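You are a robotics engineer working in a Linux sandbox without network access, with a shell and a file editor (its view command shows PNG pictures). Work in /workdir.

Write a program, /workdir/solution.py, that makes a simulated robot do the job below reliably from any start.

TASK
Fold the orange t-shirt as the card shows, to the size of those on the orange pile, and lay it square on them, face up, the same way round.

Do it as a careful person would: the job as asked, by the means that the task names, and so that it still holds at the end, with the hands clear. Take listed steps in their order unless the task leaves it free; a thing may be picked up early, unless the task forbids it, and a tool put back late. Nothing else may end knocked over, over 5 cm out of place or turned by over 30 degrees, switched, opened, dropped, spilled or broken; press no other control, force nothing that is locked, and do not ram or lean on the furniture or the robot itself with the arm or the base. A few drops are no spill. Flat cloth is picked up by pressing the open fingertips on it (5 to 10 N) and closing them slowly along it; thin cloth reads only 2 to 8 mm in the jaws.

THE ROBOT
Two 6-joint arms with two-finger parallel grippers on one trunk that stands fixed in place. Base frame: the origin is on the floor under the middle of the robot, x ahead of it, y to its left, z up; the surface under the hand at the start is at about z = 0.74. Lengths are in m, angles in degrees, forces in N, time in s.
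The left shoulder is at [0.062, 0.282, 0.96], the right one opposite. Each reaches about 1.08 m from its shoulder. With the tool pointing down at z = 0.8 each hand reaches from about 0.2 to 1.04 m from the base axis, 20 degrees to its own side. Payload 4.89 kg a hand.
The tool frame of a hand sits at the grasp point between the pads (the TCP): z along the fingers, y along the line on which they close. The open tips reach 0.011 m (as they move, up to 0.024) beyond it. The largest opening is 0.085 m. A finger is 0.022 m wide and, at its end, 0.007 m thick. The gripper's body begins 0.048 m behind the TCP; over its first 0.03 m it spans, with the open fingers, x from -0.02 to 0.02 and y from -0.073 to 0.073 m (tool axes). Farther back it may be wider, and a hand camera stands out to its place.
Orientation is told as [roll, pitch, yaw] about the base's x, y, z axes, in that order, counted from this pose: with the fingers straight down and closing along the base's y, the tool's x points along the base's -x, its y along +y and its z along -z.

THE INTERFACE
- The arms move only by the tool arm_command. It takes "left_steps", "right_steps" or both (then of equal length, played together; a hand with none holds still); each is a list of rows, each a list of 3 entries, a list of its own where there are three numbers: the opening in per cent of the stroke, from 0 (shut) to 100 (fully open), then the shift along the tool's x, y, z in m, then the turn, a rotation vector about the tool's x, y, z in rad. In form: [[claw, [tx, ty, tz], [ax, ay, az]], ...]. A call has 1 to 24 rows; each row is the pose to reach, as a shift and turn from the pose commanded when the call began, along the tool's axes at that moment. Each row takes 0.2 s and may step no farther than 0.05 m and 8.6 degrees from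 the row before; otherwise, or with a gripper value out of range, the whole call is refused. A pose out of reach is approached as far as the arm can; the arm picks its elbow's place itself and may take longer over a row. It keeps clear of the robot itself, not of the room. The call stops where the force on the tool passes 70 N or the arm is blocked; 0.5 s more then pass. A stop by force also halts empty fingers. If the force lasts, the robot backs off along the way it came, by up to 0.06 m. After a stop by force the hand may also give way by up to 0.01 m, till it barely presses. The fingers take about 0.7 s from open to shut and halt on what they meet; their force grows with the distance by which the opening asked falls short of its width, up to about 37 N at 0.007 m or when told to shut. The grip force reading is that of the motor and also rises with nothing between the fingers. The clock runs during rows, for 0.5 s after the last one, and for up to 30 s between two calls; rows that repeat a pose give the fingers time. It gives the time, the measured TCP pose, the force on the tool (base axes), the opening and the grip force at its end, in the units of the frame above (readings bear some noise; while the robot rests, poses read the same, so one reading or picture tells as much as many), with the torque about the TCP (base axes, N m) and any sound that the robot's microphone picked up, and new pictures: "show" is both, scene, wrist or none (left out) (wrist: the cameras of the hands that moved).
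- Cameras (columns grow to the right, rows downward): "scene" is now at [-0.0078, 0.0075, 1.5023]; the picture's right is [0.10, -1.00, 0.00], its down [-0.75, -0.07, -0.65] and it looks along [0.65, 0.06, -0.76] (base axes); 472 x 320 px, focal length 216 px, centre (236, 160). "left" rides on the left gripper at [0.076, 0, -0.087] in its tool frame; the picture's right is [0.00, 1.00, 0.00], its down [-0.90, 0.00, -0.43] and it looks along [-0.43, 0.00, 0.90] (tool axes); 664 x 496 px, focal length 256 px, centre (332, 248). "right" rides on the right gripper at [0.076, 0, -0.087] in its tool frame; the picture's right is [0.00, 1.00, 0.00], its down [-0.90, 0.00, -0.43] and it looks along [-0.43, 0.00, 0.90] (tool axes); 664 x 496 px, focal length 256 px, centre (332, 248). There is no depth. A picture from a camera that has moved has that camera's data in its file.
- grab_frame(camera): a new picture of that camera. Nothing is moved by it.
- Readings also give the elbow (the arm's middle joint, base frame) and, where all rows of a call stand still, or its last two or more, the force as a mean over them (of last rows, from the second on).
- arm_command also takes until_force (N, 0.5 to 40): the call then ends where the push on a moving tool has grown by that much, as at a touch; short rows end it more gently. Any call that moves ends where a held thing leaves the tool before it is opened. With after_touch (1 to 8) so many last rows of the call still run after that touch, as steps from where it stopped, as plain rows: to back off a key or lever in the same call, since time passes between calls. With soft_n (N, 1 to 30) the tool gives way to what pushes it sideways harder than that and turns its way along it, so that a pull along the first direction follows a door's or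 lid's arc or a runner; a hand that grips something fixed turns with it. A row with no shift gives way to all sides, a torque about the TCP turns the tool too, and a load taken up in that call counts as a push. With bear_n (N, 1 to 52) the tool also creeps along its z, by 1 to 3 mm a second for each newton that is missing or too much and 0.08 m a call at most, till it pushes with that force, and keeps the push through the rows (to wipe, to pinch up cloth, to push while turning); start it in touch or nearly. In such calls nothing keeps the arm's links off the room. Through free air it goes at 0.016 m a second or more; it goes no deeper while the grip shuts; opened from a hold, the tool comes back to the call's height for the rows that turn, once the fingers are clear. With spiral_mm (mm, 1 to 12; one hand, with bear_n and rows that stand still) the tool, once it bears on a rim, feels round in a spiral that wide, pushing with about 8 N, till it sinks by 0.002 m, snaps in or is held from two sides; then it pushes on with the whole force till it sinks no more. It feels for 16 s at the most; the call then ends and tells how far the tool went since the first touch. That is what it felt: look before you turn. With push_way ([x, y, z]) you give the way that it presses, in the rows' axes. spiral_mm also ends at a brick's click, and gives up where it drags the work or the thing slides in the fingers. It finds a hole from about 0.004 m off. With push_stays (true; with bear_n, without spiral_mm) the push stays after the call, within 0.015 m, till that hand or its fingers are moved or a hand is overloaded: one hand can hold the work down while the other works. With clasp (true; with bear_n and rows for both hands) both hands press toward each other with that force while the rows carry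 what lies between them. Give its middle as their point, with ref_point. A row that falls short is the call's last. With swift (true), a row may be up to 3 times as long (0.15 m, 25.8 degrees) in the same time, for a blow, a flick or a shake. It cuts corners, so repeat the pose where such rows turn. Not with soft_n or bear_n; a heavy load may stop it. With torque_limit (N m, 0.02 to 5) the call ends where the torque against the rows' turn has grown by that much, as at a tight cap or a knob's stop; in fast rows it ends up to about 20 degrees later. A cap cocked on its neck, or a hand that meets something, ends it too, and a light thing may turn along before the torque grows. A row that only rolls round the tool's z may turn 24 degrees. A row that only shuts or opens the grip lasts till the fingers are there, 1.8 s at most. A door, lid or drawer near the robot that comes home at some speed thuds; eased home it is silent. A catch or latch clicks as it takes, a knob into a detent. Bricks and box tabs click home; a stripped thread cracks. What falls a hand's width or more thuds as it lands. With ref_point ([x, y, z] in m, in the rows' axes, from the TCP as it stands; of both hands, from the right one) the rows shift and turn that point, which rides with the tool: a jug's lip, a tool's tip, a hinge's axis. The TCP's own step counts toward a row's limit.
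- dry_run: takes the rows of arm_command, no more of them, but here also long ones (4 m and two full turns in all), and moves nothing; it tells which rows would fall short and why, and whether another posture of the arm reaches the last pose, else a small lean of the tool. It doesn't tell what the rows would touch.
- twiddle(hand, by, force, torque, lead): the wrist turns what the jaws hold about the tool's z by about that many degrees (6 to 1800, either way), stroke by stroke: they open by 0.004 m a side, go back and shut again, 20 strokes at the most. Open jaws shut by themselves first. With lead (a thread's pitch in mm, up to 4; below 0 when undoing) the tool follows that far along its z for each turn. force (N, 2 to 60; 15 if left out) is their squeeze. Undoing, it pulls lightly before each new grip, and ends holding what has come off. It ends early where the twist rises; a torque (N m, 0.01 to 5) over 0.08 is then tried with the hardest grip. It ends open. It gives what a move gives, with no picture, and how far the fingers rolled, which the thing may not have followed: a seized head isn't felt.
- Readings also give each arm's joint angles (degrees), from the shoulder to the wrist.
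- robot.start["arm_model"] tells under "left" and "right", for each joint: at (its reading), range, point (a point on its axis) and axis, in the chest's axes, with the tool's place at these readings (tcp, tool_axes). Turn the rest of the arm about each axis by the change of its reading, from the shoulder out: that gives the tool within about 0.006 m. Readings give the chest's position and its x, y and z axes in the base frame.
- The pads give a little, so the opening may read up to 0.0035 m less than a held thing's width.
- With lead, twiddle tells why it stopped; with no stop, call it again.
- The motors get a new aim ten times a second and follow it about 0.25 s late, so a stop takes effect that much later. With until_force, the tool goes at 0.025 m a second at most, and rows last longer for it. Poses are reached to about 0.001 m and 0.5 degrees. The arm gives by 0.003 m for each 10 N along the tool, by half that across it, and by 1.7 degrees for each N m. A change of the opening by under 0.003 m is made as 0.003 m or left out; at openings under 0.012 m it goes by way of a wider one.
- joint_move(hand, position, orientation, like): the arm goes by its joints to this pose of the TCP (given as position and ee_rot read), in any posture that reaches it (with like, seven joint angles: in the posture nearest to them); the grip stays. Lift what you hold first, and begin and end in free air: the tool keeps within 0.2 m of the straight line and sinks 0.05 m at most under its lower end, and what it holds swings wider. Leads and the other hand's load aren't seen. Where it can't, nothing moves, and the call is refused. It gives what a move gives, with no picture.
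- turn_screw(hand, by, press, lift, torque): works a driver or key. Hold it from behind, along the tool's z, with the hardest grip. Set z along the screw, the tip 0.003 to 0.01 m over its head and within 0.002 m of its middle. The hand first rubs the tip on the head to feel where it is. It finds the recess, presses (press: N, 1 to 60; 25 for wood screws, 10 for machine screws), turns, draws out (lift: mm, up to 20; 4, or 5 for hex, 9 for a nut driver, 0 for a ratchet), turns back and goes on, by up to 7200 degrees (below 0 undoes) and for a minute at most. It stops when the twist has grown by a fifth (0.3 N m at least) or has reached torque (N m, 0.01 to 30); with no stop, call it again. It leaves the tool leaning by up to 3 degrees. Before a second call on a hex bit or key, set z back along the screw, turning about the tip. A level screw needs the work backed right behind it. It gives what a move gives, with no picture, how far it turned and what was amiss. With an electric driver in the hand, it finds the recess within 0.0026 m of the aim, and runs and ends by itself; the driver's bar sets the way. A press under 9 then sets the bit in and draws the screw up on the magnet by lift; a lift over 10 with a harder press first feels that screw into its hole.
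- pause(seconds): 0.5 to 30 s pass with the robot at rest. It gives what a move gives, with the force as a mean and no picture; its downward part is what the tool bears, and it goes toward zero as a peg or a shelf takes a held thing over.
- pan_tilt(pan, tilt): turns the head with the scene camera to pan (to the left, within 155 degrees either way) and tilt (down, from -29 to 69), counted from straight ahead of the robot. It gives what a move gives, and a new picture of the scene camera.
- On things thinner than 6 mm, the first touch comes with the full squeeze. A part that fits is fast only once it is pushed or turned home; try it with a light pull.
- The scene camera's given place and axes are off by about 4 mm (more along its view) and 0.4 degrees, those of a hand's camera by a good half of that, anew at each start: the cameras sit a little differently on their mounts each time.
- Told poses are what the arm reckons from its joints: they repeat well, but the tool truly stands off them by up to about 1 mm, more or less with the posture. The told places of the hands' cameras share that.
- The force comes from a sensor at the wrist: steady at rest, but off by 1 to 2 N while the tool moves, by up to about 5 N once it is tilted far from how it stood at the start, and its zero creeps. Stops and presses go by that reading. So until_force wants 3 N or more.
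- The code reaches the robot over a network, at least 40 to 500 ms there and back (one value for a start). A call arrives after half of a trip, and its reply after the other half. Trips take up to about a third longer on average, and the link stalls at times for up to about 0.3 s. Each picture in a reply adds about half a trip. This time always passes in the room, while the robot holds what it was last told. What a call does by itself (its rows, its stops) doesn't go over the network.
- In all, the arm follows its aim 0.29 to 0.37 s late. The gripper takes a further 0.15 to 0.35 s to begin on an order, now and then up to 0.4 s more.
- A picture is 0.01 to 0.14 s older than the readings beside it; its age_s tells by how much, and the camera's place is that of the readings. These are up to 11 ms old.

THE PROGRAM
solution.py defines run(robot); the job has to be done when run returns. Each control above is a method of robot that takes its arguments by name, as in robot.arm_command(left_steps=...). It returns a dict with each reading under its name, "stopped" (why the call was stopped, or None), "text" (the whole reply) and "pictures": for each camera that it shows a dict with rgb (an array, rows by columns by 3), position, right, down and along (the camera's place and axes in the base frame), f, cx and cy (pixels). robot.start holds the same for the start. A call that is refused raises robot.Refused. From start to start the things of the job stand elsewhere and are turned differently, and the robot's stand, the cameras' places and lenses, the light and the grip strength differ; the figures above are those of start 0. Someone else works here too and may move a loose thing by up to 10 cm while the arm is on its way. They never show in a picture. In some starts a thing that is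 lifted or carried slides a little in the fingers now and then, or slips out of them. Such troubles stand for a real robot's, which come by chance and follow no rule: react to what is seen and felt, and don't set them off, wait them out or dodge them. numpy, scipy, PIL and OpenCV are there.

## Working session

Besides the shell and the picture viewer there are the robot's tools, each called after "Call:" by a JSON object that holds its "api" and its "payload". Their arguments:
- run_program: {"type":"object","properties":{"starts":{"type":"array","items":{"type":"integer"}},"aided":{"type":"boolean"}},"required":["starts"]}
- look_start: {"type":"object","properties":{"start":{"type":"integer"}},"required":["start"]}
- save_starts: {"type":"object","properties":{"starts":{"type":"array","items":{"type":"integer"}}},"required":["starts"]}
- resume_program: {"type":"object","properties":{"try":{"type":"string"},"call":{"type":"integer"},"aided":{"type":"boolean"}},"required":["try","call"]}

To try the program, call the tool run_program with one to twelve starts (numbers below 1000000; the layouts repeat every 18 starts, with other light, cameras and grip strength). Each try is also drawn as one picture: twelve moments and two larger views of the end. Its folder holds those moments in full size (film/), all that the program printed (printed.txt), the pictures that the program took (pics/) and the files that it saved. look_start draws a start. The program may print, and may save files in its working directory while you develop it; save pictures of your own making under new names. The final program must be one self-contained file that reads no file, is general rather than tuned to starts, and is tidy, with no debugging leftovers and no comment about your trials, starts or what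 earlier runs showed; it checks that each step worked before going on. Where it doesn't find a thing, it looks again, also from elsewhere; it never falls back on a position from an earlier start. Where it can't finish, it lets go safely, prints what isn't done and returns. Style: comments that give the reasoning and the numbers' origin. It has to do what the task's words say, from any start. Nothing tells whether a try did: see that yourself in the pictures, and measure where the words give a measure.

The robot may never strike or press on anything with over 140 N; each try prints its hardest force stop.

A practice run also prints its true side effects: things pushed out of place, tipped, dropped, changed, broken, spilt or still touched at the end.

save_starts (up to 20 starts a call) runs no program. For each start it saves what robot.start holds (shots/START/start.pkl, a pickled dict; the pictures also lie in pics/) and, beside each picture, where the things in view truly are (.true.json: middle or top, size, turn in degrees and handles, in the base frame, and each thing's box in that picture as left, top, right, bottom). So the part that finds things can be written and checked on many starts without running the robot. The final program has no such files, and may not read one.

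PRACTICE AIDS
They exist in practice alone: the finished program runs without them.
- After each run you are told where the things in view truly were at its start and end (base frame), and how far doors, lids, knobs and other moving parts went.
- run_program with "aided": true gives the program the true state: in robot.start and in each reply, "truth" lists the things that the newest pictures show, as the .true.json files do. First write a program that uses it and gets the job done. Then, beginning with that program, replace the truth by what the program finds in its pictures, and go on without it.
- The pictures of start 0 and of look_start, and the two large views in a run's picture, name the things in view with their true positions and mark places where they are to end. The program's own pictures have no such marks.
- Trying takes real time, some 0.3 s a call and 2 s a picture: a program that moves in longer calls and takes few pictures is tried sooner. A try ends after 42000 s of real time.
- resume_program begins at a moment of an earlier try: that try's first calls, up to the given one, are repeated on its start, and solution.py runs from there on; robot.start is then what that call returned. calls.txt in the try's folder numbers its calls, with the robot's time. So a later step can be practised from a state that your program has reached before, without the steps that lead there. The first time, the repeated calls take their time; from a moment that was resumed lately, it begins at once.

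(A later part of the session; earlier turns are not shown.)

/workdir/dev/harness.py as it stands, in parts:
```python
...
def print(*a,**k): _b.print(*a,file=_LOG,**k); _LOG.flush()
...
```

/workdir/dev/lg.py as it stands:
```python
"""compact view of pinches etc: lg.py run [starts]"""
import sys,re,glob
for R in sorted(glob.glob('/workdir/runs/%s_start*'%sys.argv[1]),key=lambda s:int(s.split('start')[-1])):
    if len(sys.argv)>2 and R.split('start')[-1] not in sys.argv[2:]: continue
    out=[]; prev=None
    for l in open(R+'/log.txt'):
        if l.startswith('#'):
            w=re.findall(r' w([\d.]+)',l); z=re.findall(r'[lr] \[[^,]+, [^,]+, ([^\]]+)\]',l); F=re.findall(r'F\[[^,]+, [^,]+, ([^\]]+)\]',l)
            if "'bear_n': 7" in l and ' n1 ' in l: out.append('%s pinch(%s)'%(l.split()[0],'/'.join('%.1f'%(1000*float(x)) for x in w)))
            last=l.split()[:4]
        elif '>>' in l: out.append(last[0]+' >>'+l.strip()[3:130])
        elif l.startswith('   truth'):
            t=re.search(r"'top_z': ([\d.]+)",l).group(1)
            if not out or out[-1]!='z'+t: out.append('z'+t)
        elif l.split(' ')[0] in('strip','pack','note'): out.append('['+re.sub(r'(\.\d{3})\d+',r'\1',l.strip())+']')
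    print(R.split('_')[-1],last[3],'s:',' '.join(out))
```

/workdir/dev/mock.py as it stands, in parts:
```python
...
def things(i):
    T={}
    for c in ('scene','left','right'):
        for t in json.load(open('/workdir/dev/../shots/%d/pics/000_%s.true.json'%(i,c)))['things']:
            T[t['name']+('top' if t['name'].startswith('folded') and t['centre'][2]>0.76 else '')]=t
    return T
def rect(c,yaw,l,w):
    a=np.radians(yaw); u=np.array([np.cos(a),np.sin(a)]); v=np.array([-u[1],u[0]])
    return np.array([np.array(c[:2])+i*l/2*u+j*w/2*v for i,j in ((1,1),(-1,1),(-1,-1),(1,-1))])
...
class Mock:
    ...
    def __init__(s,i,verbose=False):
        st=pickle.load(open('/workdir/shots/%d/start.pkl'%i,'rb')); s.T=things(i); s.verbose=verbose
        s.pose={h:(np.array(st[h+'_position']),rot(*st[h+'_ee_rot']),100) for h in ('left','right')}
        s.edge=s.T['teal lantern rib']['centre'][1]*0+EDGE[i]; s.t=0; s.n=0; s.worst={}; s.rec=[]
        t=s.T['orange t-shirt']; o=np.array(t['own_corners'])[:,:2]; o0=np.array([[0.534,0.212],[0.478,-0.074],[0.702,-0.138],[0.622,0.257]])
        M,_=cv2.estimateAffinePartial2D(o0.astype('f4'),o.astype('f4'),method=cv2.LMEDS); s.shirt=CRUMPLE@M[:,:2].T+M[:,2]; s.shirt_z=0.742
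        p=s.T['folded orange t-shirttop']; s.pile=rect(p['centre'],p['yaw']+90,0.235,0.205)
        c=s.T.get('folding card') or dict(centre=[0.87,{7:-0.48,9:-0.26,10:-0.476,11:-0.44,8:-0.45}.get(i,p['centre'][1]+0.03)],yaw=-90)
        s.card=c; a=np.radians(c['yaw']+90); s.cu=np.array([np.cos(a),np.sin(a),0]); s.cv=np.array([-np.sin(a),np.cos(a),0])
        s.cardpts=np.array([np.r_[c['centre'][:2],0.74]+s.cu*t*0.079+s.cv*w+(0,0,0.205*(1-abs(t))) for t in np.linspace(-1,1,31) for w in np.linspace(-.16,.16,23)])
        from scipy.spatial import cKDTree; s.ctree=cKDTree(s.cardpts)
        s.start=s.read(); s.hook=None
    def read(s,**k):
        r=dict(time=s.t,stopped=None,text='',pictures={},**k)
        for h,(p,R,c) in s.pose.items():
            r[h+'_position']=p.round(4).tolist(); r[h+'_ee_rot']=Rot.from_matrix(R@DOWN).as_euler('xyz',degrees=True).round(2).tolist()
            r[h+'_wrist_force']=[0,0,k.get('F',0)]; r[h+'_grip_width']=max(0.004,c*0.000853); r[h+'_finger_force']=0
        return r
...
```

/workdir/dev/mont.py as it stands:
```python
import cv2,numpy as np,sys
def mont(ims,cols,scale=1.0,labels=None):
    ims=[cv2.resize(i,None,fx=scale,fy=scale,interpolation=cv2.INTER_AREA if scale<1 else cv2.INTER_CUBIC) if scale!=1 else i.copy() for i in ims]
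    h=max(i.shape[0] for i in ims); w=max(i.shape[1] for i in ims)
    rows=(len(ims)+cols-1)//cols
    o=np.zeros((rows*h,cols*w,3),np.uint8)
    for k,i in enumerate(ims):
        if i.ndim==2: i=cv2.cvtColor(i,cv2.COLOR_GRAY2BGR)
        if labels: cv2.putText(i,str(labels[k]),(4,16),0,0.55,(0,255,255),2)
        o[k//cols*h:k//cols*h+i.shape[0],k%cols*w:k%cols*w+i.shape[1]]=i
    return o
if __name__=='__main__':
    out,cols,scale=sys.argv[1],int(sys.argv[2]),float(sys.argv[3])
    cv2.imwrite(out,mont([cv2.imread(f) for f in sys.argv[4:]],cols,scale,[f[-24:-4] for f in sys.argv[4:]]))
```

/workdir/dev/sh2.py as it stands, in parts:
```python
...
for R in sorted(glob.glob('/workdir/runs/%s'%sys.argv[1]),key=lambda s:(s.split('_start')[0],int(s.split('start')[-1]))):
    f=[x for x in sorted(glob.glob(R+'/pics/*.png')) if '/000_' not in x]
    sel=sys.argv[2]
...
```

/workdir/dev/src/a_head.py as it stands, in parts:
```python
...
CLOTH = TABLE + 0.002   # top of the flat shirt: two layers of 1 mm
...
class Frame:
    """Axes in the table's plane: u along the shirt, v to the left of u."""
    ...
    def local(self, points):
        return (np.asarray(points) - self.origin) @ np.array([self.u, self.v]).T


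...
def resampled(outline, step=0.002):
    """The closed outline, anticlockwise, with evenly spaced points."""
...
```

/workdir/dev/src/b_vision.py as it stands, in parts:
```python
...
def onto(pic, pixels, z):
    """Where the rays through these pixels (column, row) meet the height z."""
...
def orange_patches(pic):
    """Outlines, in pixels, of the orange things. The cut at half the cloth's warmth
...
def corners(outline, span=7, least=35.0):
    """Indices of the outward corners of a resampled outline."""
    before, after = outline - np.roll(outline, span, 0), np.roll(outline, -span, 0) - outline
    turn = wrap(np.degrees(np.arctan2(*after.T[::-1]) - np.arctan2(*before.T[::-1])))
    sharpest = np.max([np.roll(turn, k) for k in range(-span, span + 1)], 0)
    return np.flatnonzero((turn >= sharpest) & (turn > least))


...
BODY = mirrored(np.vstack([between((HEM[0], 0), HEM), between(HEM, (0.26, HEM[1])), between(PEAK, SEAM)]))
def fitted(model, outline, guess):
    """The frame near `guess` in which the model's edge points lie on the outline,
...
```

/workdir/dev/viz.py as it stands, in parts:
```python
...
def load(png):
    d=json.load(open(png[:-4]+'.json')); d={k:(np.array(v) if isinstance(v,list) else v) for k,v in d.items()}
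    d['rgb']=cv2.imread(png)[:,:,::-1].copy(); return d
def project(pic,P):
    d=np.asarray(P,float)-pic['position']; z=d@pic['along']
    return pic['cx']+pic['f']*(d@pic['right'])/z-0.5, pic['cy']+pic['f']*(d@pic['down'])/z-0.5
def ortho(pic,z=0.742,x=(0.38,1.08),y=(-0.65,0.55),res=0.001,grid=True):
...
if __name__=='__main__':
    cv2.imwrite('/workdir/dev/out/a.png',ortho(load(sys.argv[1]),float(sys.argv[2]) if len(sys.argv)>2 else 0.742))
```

```bash
cd /workdir/dev; python lg.py 023 | cut -c1-700; cat > fin.py <<'E'
"""fin.py run_glob [cols] [scale]: last right picture, rectified round the pile, with the pile's true box"""
import sys,glob,cv2,json,re,numpy as np
from viz import load,ortho
from mont import mont
from mock import things,rect
ims=[];lab=[]
for R in sorted(glob.glob('/workdir/runs/%s'%sys.argv[1]),key=lambda s:(s.split('_start')[0],int(s.split('start')[-1]))):
    f=sorted(glob.glob(R+'/pics/*.png'))[-1]
    if 'right' not in f: continue
    n=int(R.split('start')[-1]); t=things(n%18)['folded orange t-shirttop']; c=t['centre']
    x=(c[0]-0.18,c[0]+0.19); y=(c[1]-0.17,c[1]+0.17)
    o=ortho(load(f),z=0.795,x=x,y=y,res=0.0008,grid=False)
    b=rect(c,t['yaw']+90,0.244,0.215); cv2.polylines(o,[np.int32(np.c_[(y[1]-b[:,1])/0.0008,(x[1]-b[:,0])/0.0008])],True,(255,120,0),1,cv2.LINE_AA)
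    ims.append(o); lab.append(R.split('/')[-1].replace('_start',':'))
cv2.imwrite('/workdir/dev/out/a.png',mont(ims,int(sys.argv[2]) if len(sys.argv)>2 else 4,float(sys.argv[3]) if len(sys.argv)>3 else 0.9,lab))
E
python fin.py '023_*' 5 0.8
```

```text
start18 4760 s: z0.792 #7 pinch(3.6/4.4) z0.769 #17 pinch(4.8/2.8) z0.762 #27 pinch(2.0/2.8) z0.763 #36 pinch(2.4/2.8) z0.782 [strip [0.448  0.017] 20.937 0.501 0.216] z0.782 [strip [0.442  0.021] 1.479 0.502 0.215] [note hem 0.496 0.106] [note hem 0.496 0.105] #53 pinch(4.4/4.0) z0.777 [pack [0.442 0.019] 1.479 0.214 0.214 0.023 (np.float64(0.230), np.float64(0.220))] z0.777 [note pile [ 0.466 -0.335 ] 4.902 0.237 0.213] [note lay 0.252 0.014] z0.817
start19 4516 s: z0.792 #7 pinch(2.6/2.3) z0.768 #17 pinch(1.7/2.6) z0.765 #27 pinch(2.6/2.0) z0.763 #36 pinch(2.6/1.3) z0.779 [strip [ 0.470 -0.060] 32.063 0.499 0.211] z0.779 [strip [ 0.442 -0.001] 1.483 0.499 0.212] [note hem 0.494 0.105] [note hem 0.494 0.104] #54 pinch(2.6/1.7) z0.78 [pack [ 0.443  -0.005] 1.483 0.227 0.206 0.019 (np.float64(0.243), np.float64(0.225))] z0.78 [note pile [ 0.507 -0.488 ] -5.771 0.238 0.214] [note lay 0.229 0.008] z0.819
start20 2549 s: z0.792 #7 pinch(3.9/4.4) z0.766 #17 pinch(4.4/2.3) z0.767 #27 pinch(2.8/2.3) z0.775 #36 pinch(2.3/2.3) z0.772 [strip [0.458  0.005] 22.295 0.492 0.210]
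start21 4525 s: z0.792 #7 pinch(4.0/4.7) z0.769 #17 pinch(1.2/4.3) z0.768 #27 pinch(4.0/3.7) z0.77 #36 pinch(3.1/2.5) z0.791 [strip [ 0.465 -0.018] 25.888 0.492 0.228] z0.79 [strip [ 0.444 -0.005] 3.144 0.496 0.218] [note hem 0.489 0.104] [note hem 0.489 0.107] #54 pinch(1.9/4.0) z0.791 [pack [ 0.445 -0.011 ] 3.144 0.224 0.210 0.057 (np.float64(0.241), np.float64(0.228))] z0.791 [note pile [ 0.467  -0.382] -1.241 0.234 0.212] [note lay 0.249 0.008] z0.819
start22 4472 s: z0.792 #7 pinch(4.6/4.6) z0.768 #17 pinch(3.2/2.8) z0.769 #27 pinch(3.2/2.4) z0.772 #36 pinch(1.8/2.8) z0.781 [strip [0.454 0.008] 21.694 0.494 0.216] z0.777 [strip [ 0.440 -0.001 ] 1.912 0.497 0.218] [note hem 0.492 0.101] [note hem 0.492 0.105] #55 pinch(4.9/3.8) z0.775 [pack [ 0.440 -0.006] 1.912 0.218 0.215 0.005 (np.float64(0.234), np.float64(0.219))] z0.775 [note pile [ 0.509 -0.483] 12.099 0.235 0.212] [note lay 0.250 0.012] z0.816
start23 5267 s: z0.792 #7 pinch(3.4/4.2) z0.767 #17 pinch(4.2/4.2) z0.764 #27 pinch(2.7/2.3) z0.773 #36 pinch(2.7/2.3) z0.779 [strip [0.443 0.009] 20.808 0.495 0.209] z0.779 [strip [ 0.436 -0.002] 1.752 0.499 0.210] [note hem 0.495 0.096] [note hem 0.495 0.076] #53 pinch(6.1/0.0) [note retry ['right']] #57 pinch(2.3) z0.783 [pack [ 0.436 -0.002] 1.752 0.203 0.208 0.045 (np.float64(0.217), np.float64(0.217))] z0.783 [note pile [ 0.466 -0.370] -0.826 0.235 0.213] [note lay 0.250 0.019] z0.829
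start24 5035 s: z0.792 #7 pinch(2.9/3.9) z0.767 #17 pinch(2.3/3.6) z0.763 #27 pinch(3.9/1.6) z0.771 #36 pinch(4.4/2.9) z0.787 [strip [0.446 0.013] 20.815 0.496 0.205] z0.787 [strip [0.439 0.001] 0.268 0.498 0.206] [note hem 0.486 0.102] [note hem 0.486 0.095] #52 pinch(3.1/1.6) z0.785 [pack [0.439 0.001 ] 0.268 0.222 0.213 0.022 (np.float64(0.234), np.float64(0.217))] z0.785 [note pile [ 0.466 -0.445 ] -2.620 0.237 0.214] [note lay 0.252 0.011] z0.831
start25 4522 s: z0.792 #7 pinch(2.7/3.0) z0.77 #17 pinch(3.0/2.7) z0.771 #27 pinch(2.7/2.7) z0.771 #36 pinch(1.9/1.1) z0.782 [strip [ 0.462 -0.026] 20.517 0.483 0.214] z0.782 [strip [ 0.446 -0.    ] 1.143 0.483 0.212] [note hem 0.477 0.105] [note hem 0.477 0.105] #52 pinch(4.2/2.7) z0.781 [pack [ 0.446 -0.001] 1.143 0.223 0.208 -0.025 (np.float64(0.244), np.float64(0.214))] z0.781 [note pile [ 0.509 -0.554] 0.431 0.240 0.216] [note lay 0.195 0.012] z0.831
start26 5129 s: z0.792 #7 pinch(3.6/3.6) z0.768 #17 pinch(0.8/2.8) z0.762 #27 pinch(3.6/2.4) z0.762 #36 pinch(2.8/2.8) z0.781 [strip [ 0.454  -0.013] 23.918 0.493 0.227] z0.774 [strip [ 0.441 -0.005] 2.206 0.495 0.225] [note hem 0.489 0.101] [note hem 0.489 0.108] #54 pinch(2.0/7.2) z0.785 [pack [ 0.441 -0.010] 2.206 0.222 0.215 0.006 (np.float64(0.240), np.float64(0.230))] z0.785 [note pile [ 0.472 -0.379] -1.270 0.239 0.216] [note lay 0.254 0.012] z0.815
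start27 2563 s: z0.792 #7 pinch(3.2/3.6) z0.77 #17 pinch(3.2/3.6) z0.764 #27 pinch(3.6/2.4) z0.772 #36 pinch(3.6/4.4) z0.778 [strip [0.452 0.036] 21.410 0.496 0.207] z0.778 [strip [0.443 0.065] 1.896 0.499 0.207] [note hem 0.494 0.098] [note hem 0.494 0.091] #51 >>None ['right hand out of reach, approached as far as the arm can: row 6 (row 6: joint 3 at its end (1 is at the shoulder); shor
start28 4527 s: z0.792 #7 pinch(3.2/3.2) z0.767 #17 pinch(2.8/3.6) z0.773 #27 pinch(2.4/1.6) z0.773 #36 pinch(2.0/4.0) z0.771 [strip [ 0.441 -0.005] 22.264 0.503 0.215] z0.771 [strip [ 0.441 -0.000] 1.606 0.509 0.211] [note hem 0.502 0.104] [note hem 0.502 0.090] #53 pinch(3.2/6.0) z0.782 [pack [ 0.441 -0.001] 1.606 0.218 0.209 0.023 (np.float64(0.234), np.float64(0.345))] z0.782 [note pile [ 0.458 -0.469] 0.308 0.238 0.214] [note lay 0.253 0.013] z0.816
start29 4968 s: z0.792 #7 pinch(3.9/4.3) z0.767 #17 pinch(6.6/2.3) z0.77 #27 pinch(2.3/2.0) z0.774 #36 pinch(3.5/2.7) z0.774 [strip [0.454 0.005] 21.379 0.489 0.219] z0.774 [strip [0.437 0.002] 0.902 0.492 0.212] [note hem 0.486 0.105] [note hem 0.486 0.082] #54 pinch(3.9/3.1) z0.775 [pack [0.437 0.001] 0.902 0.219 0.212 0.030 (np.float64(0.230), np.float64(0.225))] z0.775 [note pile [ 0.511  -0.379] 3.766 0.238 0.214] [note lay 0.273 0.012] z0.815
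```

View /workdir/dev/out/a.png

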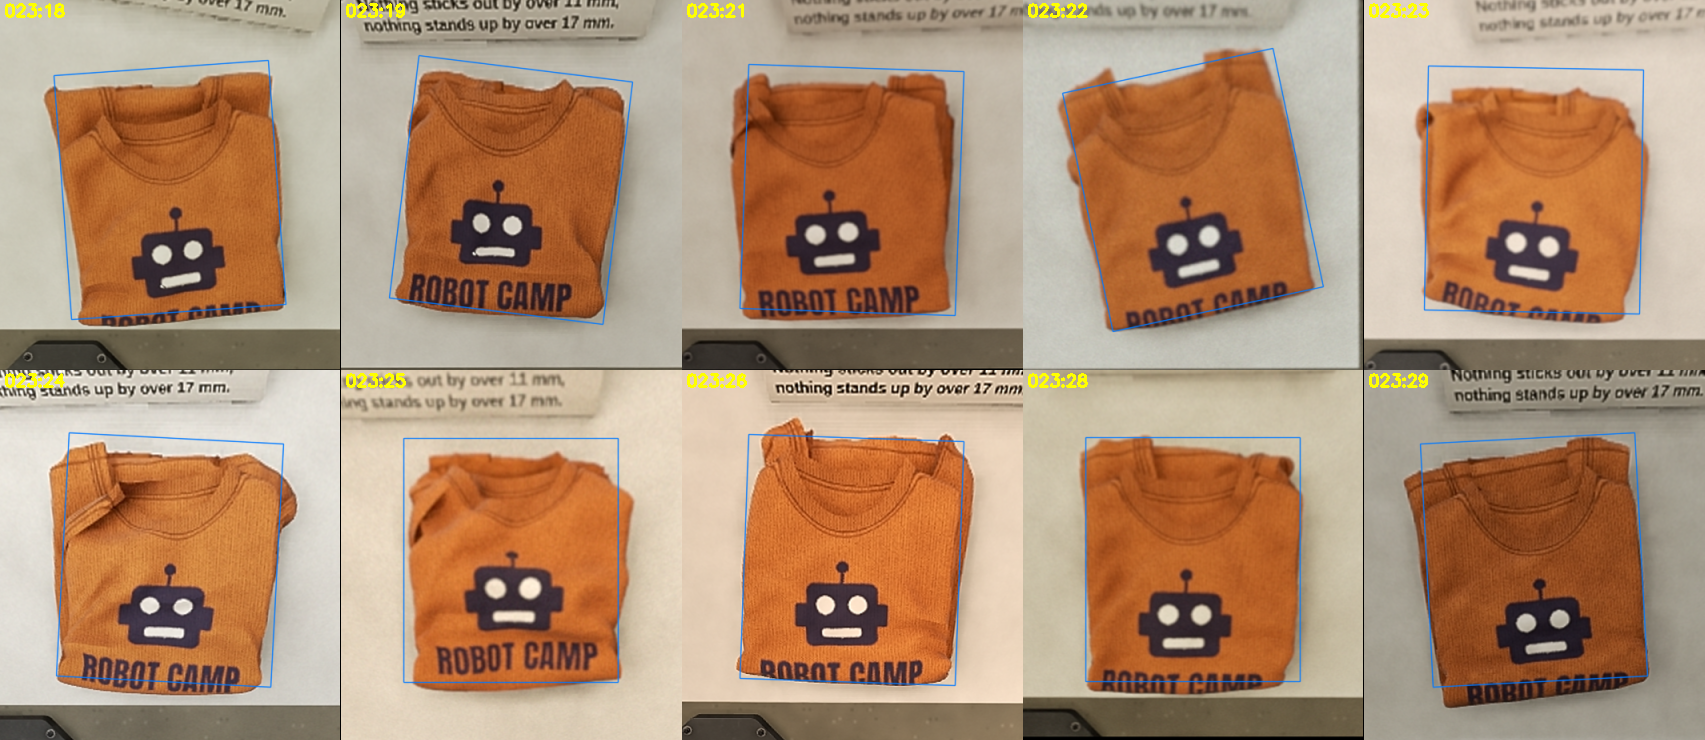

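```bash
cd /workdir/dev; cat > st.py <<'E'
"""st.py run_glob index x0,x1,y0,y1 cols scale: the index-th overview picture, rectified and cropped"""
import sys,glob,cv2,numpy as np
from viz import load,ortho
from mont import mont
ims=[];lab=[]; b=eval(sys.argv[3])
for R in sorted(glob.glob('/workdir/runs/%s'%sys.argv[1]),key=lambda s:(s.split('_start')[0],int(s.split('start')[-1]))):
    f=[x for x in sorted(glob.glob(R+'/pics/*left.png')) if '/000_' not in x and load(x)['position'][2]>1.25]
    for k in sys.argv[2].split(','):
        if int(k)>=len(f): continue
        ims.append(ortho(load(f[int(k)]),z=0.745,x=b[:2],y=b[2:],res=0.001,grid=False)); lab.append(R.split('/')[-1].replace('_start',':'))
cv2.imwrite('/workdir/dev/out/a.png',mont(ims,int(sys.argv[4]),float(sys.argv[5]),lab))
E
python st.py '023_*' 2 0.40,1.0,-0.24,0.40 4 0.6
```

```text
(no output)
```

View /workdir/dev/out/a.png

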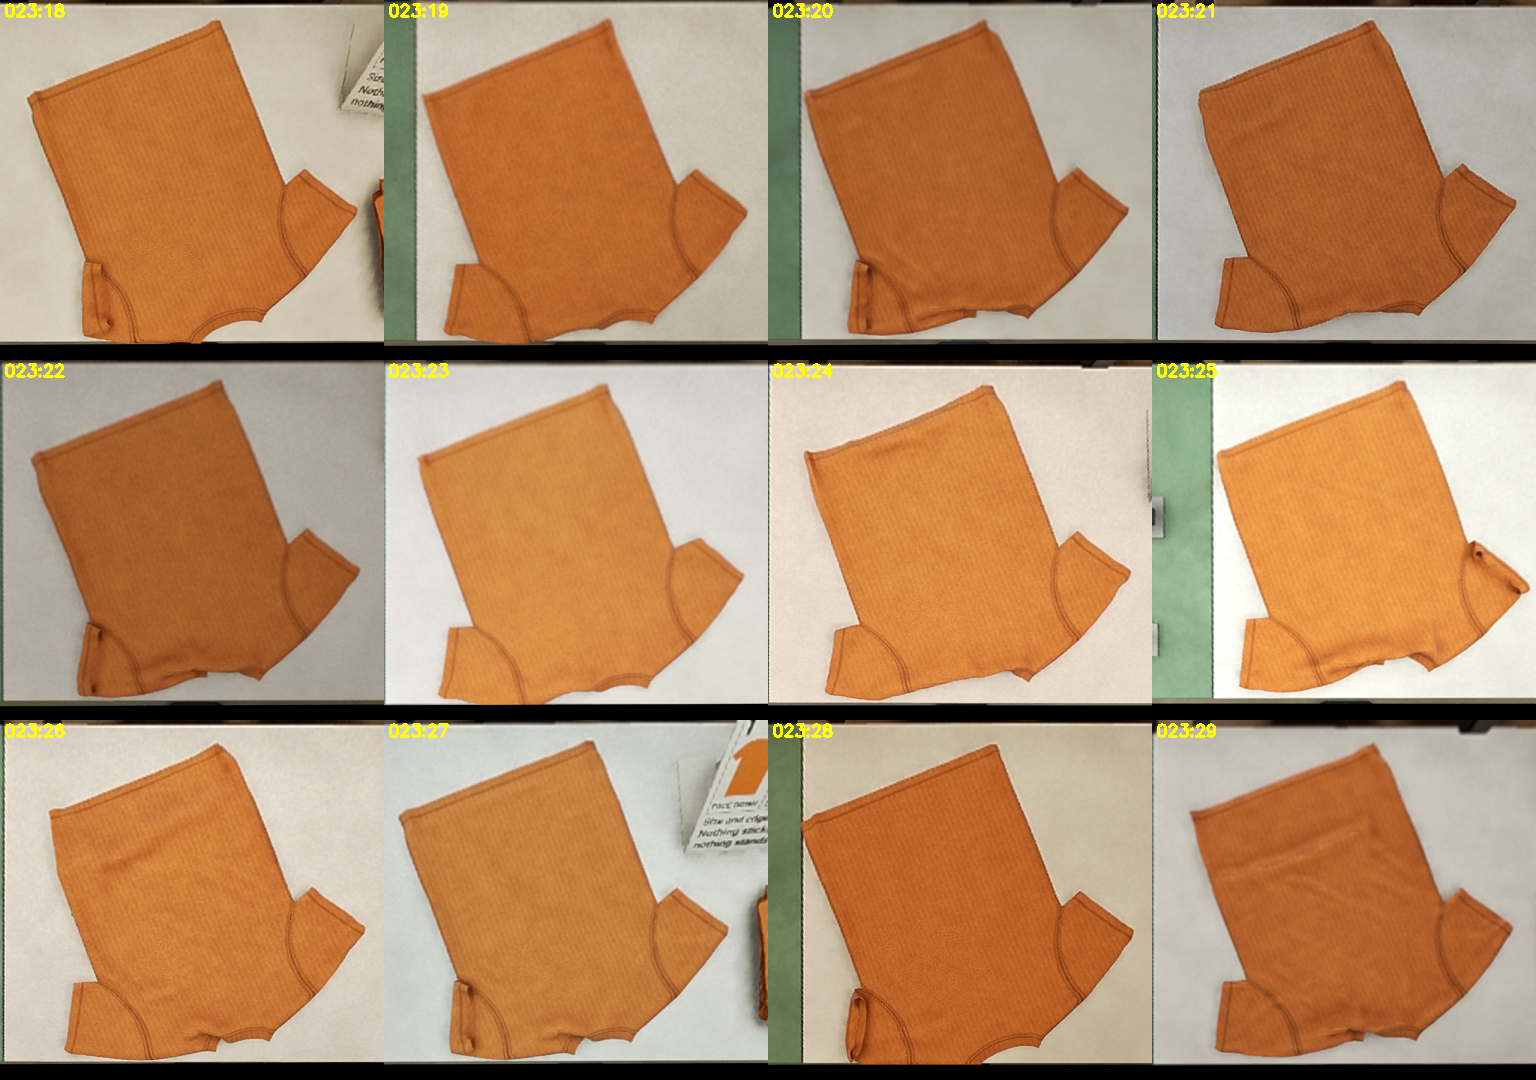

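```bash
cd /workdir/dev; python st.py '023_*' 5 0.41,0.97,-0.14,0.19 6 0.85; cp out/a.png out/b.png; python st.py '023_*' 6 0.39,0.71,-0.16,0.16 5 1.0; grep -A1 '^#51' ../runs/023_start27/log.txt | cut -c1-420; tail -n 22 ../runs/023_start20/log.txt | grep '^#' | cut -c1-250
```

```text
#51 t120.3 real 2563 n7  | l [0.9146, 0.1716, 0.8056] [0.0, -7.9, -88.0] F[0.0, 0.0, 0.1] w0.0252 g0 | r [0.9003, -0.0075, 0.8161] [0.4, 8.2, -88.0] F[0.0, 0.6, 0.0] w0.0257 g0
      >> None ['right hand out of reach, approached as far as the arm can: row 6 (row 6: joint 3 at its end (1 is at the shoulder); short by 0.024 m and 0.0 degrees)']
#42 t120.8 real 2239 n16  | l [0.763, 0.1854, 0.7747] [0.0, 0.1, 22.5] F[0.0, 0.2, 1.1] w0.0260 g0 | r [0.546, -0.0239, 0.7761] [0.1, -0.1, 22.2] F[-0.4, 1.1, -0.4] w0.0255 g0
#43 t122.4 real 2301 n3 {'bear_n': 4} | l [0.7632, 0.1853, 0.773] [0.0, 0.0, 22.5] F[-0.4, -0.1, 2.0] w0.0260 g0 | r [0.5458, -0.024, 0.7712] [0.1, -0.1, 22.2] F[-1.0, 0.6, 0.3] w0.0255 g0
#44 t124.1 real 2392 n3 {'bear_n': 4} | l [0.7628, 0.1854, 0.7716] [0.0, 0.0, 22.5] F[-0.3, -0.2, 2.2] w0.0260 g0 | r [0.5457, -0.0237, 0.7684] [0.0, -0.1, 22.2] F[-0.9, -0.3, 4.1] w0.0255 g1
#45 t125.7 real 2471 n3 {'bear_n': 4} | l [0.7628, 0.1851, 0.7695] [0.0, 0.0, 22.5] F[0.0, -0.1, 1.1] w0.0260 g0 | r [0.5458, -0.0237, 0.7684] [0.0, -0.1, 22.2] F[-1.0, -0.2, 4.2] w0.0255 g0
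#46 t127.4 real 2549 n3 {'bear_n': 4} | l [0.7627, 0.1852, 0.7684] [0.0, 0.0, 22.5] F[0.1, -0.1, 1.9] w0.0260 g0 | r [0.5457, -0.0237, 0.7684] [0.0, -0.1, 22.2] F[-1.0, -0.4, 4.2] w0.0255 g1
```

View /workdir/dev/out/b.png

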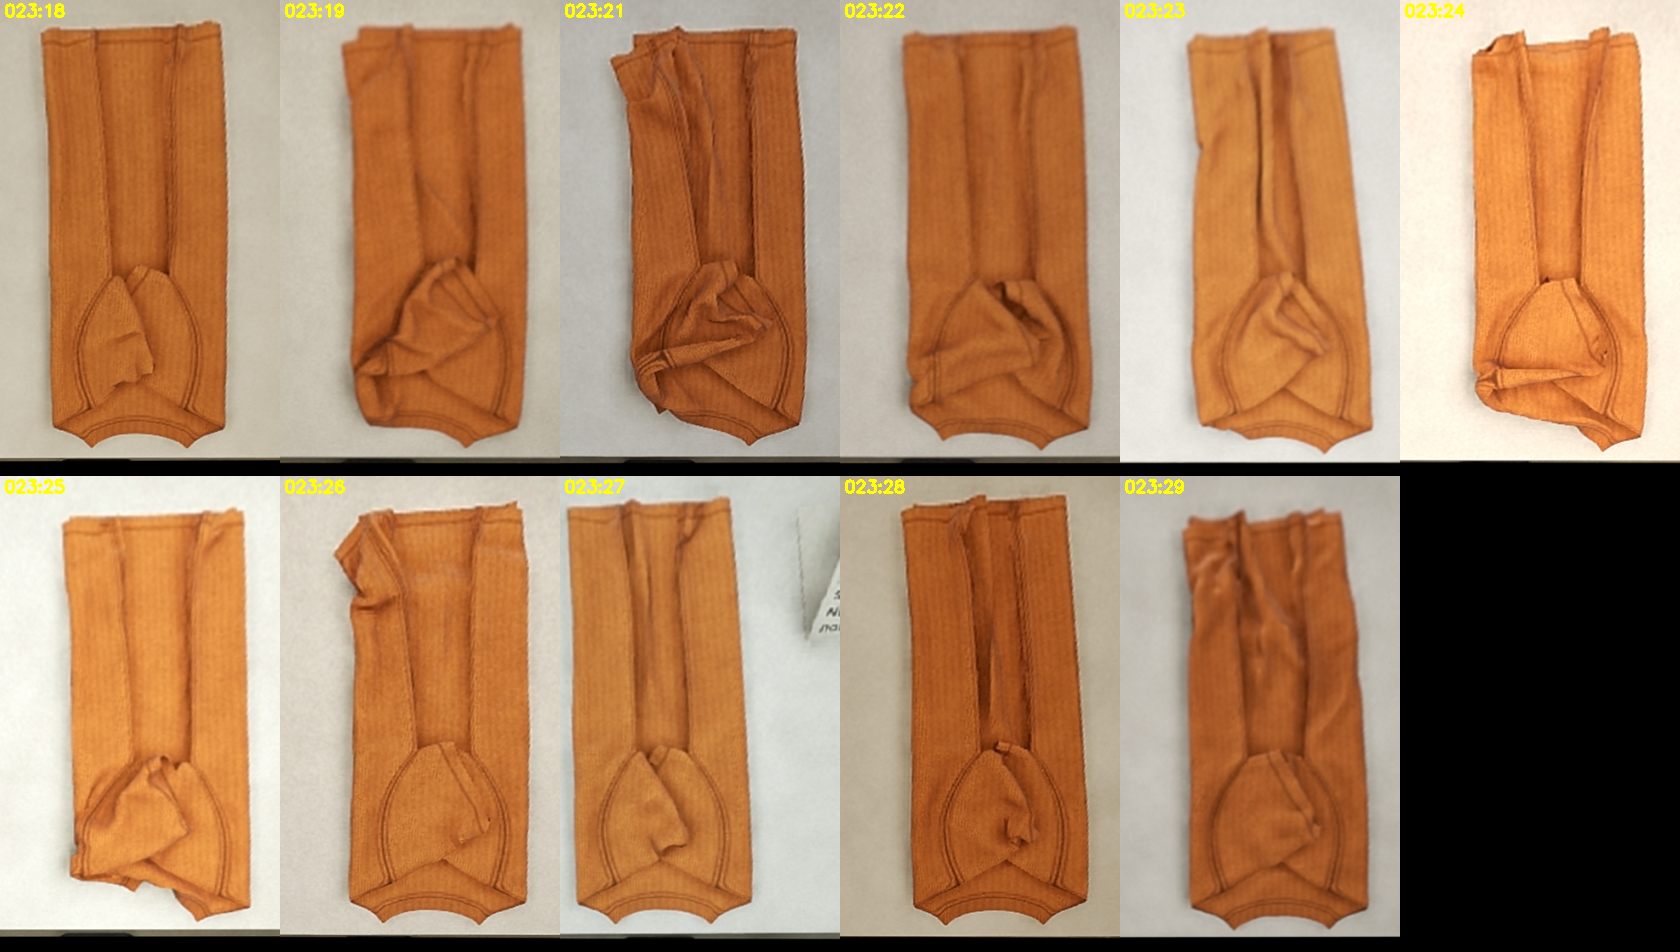

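View /workdir/dev/out/a.png

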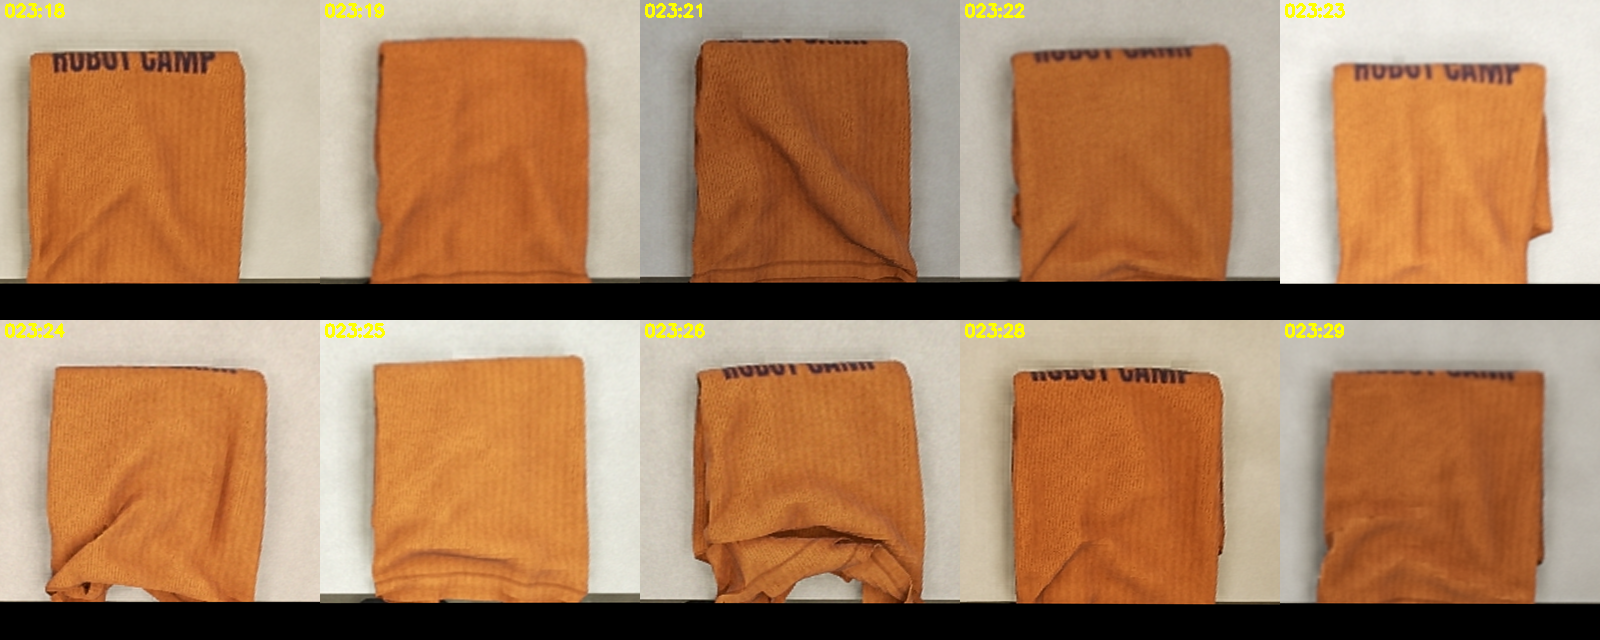

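```bash
cd /workdir/dev; cat > fit.py <<'E'
import glob,sys,cv2,numpy as np
from viz import load,ortho
from mont import mont
exec(''.join(open(f).read() for f in sorted(glob.glob('/workdir/dev/src/*.py'))))
def overviews(R): return [load(x) for x in sorted(glob.glob(R+'/pics/*left.png')) if '/000_' not in x and load(x)['position'][2]>1.25]
def runs(g): return sorted(glob.glob('/workdir/runs/%s'%g),key=lambda s:(s.split('_start')[0],int(s.split('start')[-1])))
def shirt(p,z=CLOTH):
    o=[onto(p,x,z) for x in orange_patches(p)]
    return resampled(max([x for x in o if x[:,1].mean()>-0.2 and x[:,0].min()<0.9],key=area))
E
python - <<'E'
from fit import *
np.set_printoptions(precision=3,suppress=True,linewidth=200)
for R in runs('022_start1[89]')+runs('023_*'):
    ps=overviews(R); s=shirt(ps[2])
    f,_=fitted(BODY,s,Frame((0.45,0.01),21)); e=f.local(s)
    hem=e[(e[:,0]>0.42)&(abs(e[:,1])<0.13)]; k=np.polyfit(hem[:,1],hem[:,0],1)
    sd=[np.polyfit(*(e[(abs(e[:,0]-0.34)<0.09)&(e[:,1]*g>0)]-(0.34,0)).T,1) for g in (1,-1)]
    c=e[corners(s)]; c=c[(c[:,0]<0.25)&(c[:,1]<0)]
    print(R[-10:],f.origin,round(f.angle,1),'hem',k,'sides',*sd,c.round(3).tolist())
E
```

```text
22_start18 [0.465 0.023] 20.9 hem [0.003 0.473] sides [-0.014  0.176] [ 0.009 -0.176] [[-0.022, -0.06], [0.095, -0.276], [0.188, -0.217]]
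22_start19 [0.465 0.015] 21.1 hem [0.011 0.473] sides [-0.004  0.177] [-0.002 -0.177] [[-0.019, -0.053], [0.097, -0.271], [0.191, -0.217]]
23_start18 [0.463 0.025] 21.5 hem [0.003 0.473] sides [0.004 0.177] [ 0.001 -0.177] [[-0.021, -0.057], [0.097, -0.275], [0.188, -0.218]]
23_start19 [0.465 0.004] 22.8 hem [0.005 0.472] sides [-0.058  0.173] [-0.01  -0.173] [[-0.024, -0.045], [0.087, -0.264], [0.184, -0.214]]
23_start20 [0.466 0.014] 21.6 hem [-0.003  0.472] sides [-0.03   0.176] [ 0.008 -0.176] [[-0.013, -0.045], [0.094, -0.268], [0.188, -0.216]]
23_start21 [0.469 0.004] 22.2 hem [-0.     0.473] sides [-0.056  0.173] [ 0.002 -0.173] [[-0.012, -0.048], [0.102, -0.269], [0.193, -0.21]]
23_start22 [0.464 0.016] 21.8 hem [0.005 0.472] sides [0.006 0.176] [ 0.004 -0.176] [[-0.016, -0.046], [0.094, -0.27], [0.188, -0.214]]
23_start23 [0.458 0.016] 21.6 hem [0.005 0.472] sides [-0.031  0.177] [ 0.004 -0.176] [[-0.024, -0.049], [0.092, -0.267], [0.174, -0.222]]
23_start24 [0.454 0.014] 20.9 hem [-0.013  0.472] sides [-0.017  0.176] [ 0.009 -0.176] [[-0.008, -0.049], [0.103, -0.274], [0.196, -0.215]]
23_start25 [ 0.464 -0.028] 20.7 hem [-0.006  0.472] sides [-0.033  0.176] [ 0.014 -0.176] [[0.004, -0.04], [0.074, -0.243], [0.177, -0.188]]
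23_start26 [0.46  0.003] 21.9 hem [0.    0.473] sides [-0.08   0.173] [ 0.011 -0.176] [[-0.014, -0.051], [0.102, -0.269], [0.195, -0.212]]
23_start27 [0.464 0.045] 21.3 hem [0.005 0.473] sides [-0.002  0.177] [-0.006 -0.177] [[-0.019, -0.051], [0.097, -0.271], [0.189, -0.216]]
23_start28 [0.459 0.011] 22.0 hem [0.002 0.473] sides [0.002 0.179] [ 0.006 -0.179] [[-0.028, -0.054], [0.094, -0.276], [0.188, -0.217]]
23_start29 [0.459 0.014] 20.7 hem [0.004 0.472] sides [-0.022  0.175] [ 0.025 -0.174] [[-0.012, -0.052], [0.106, -0.269], [0.197, -0.213]]
```

```bash
cd /workdir/dev; python st.py '023_start[12][13789]' 3,4 0.40,1.0,-0.14,0.40 5 0.6
```

```text
(no output)
```

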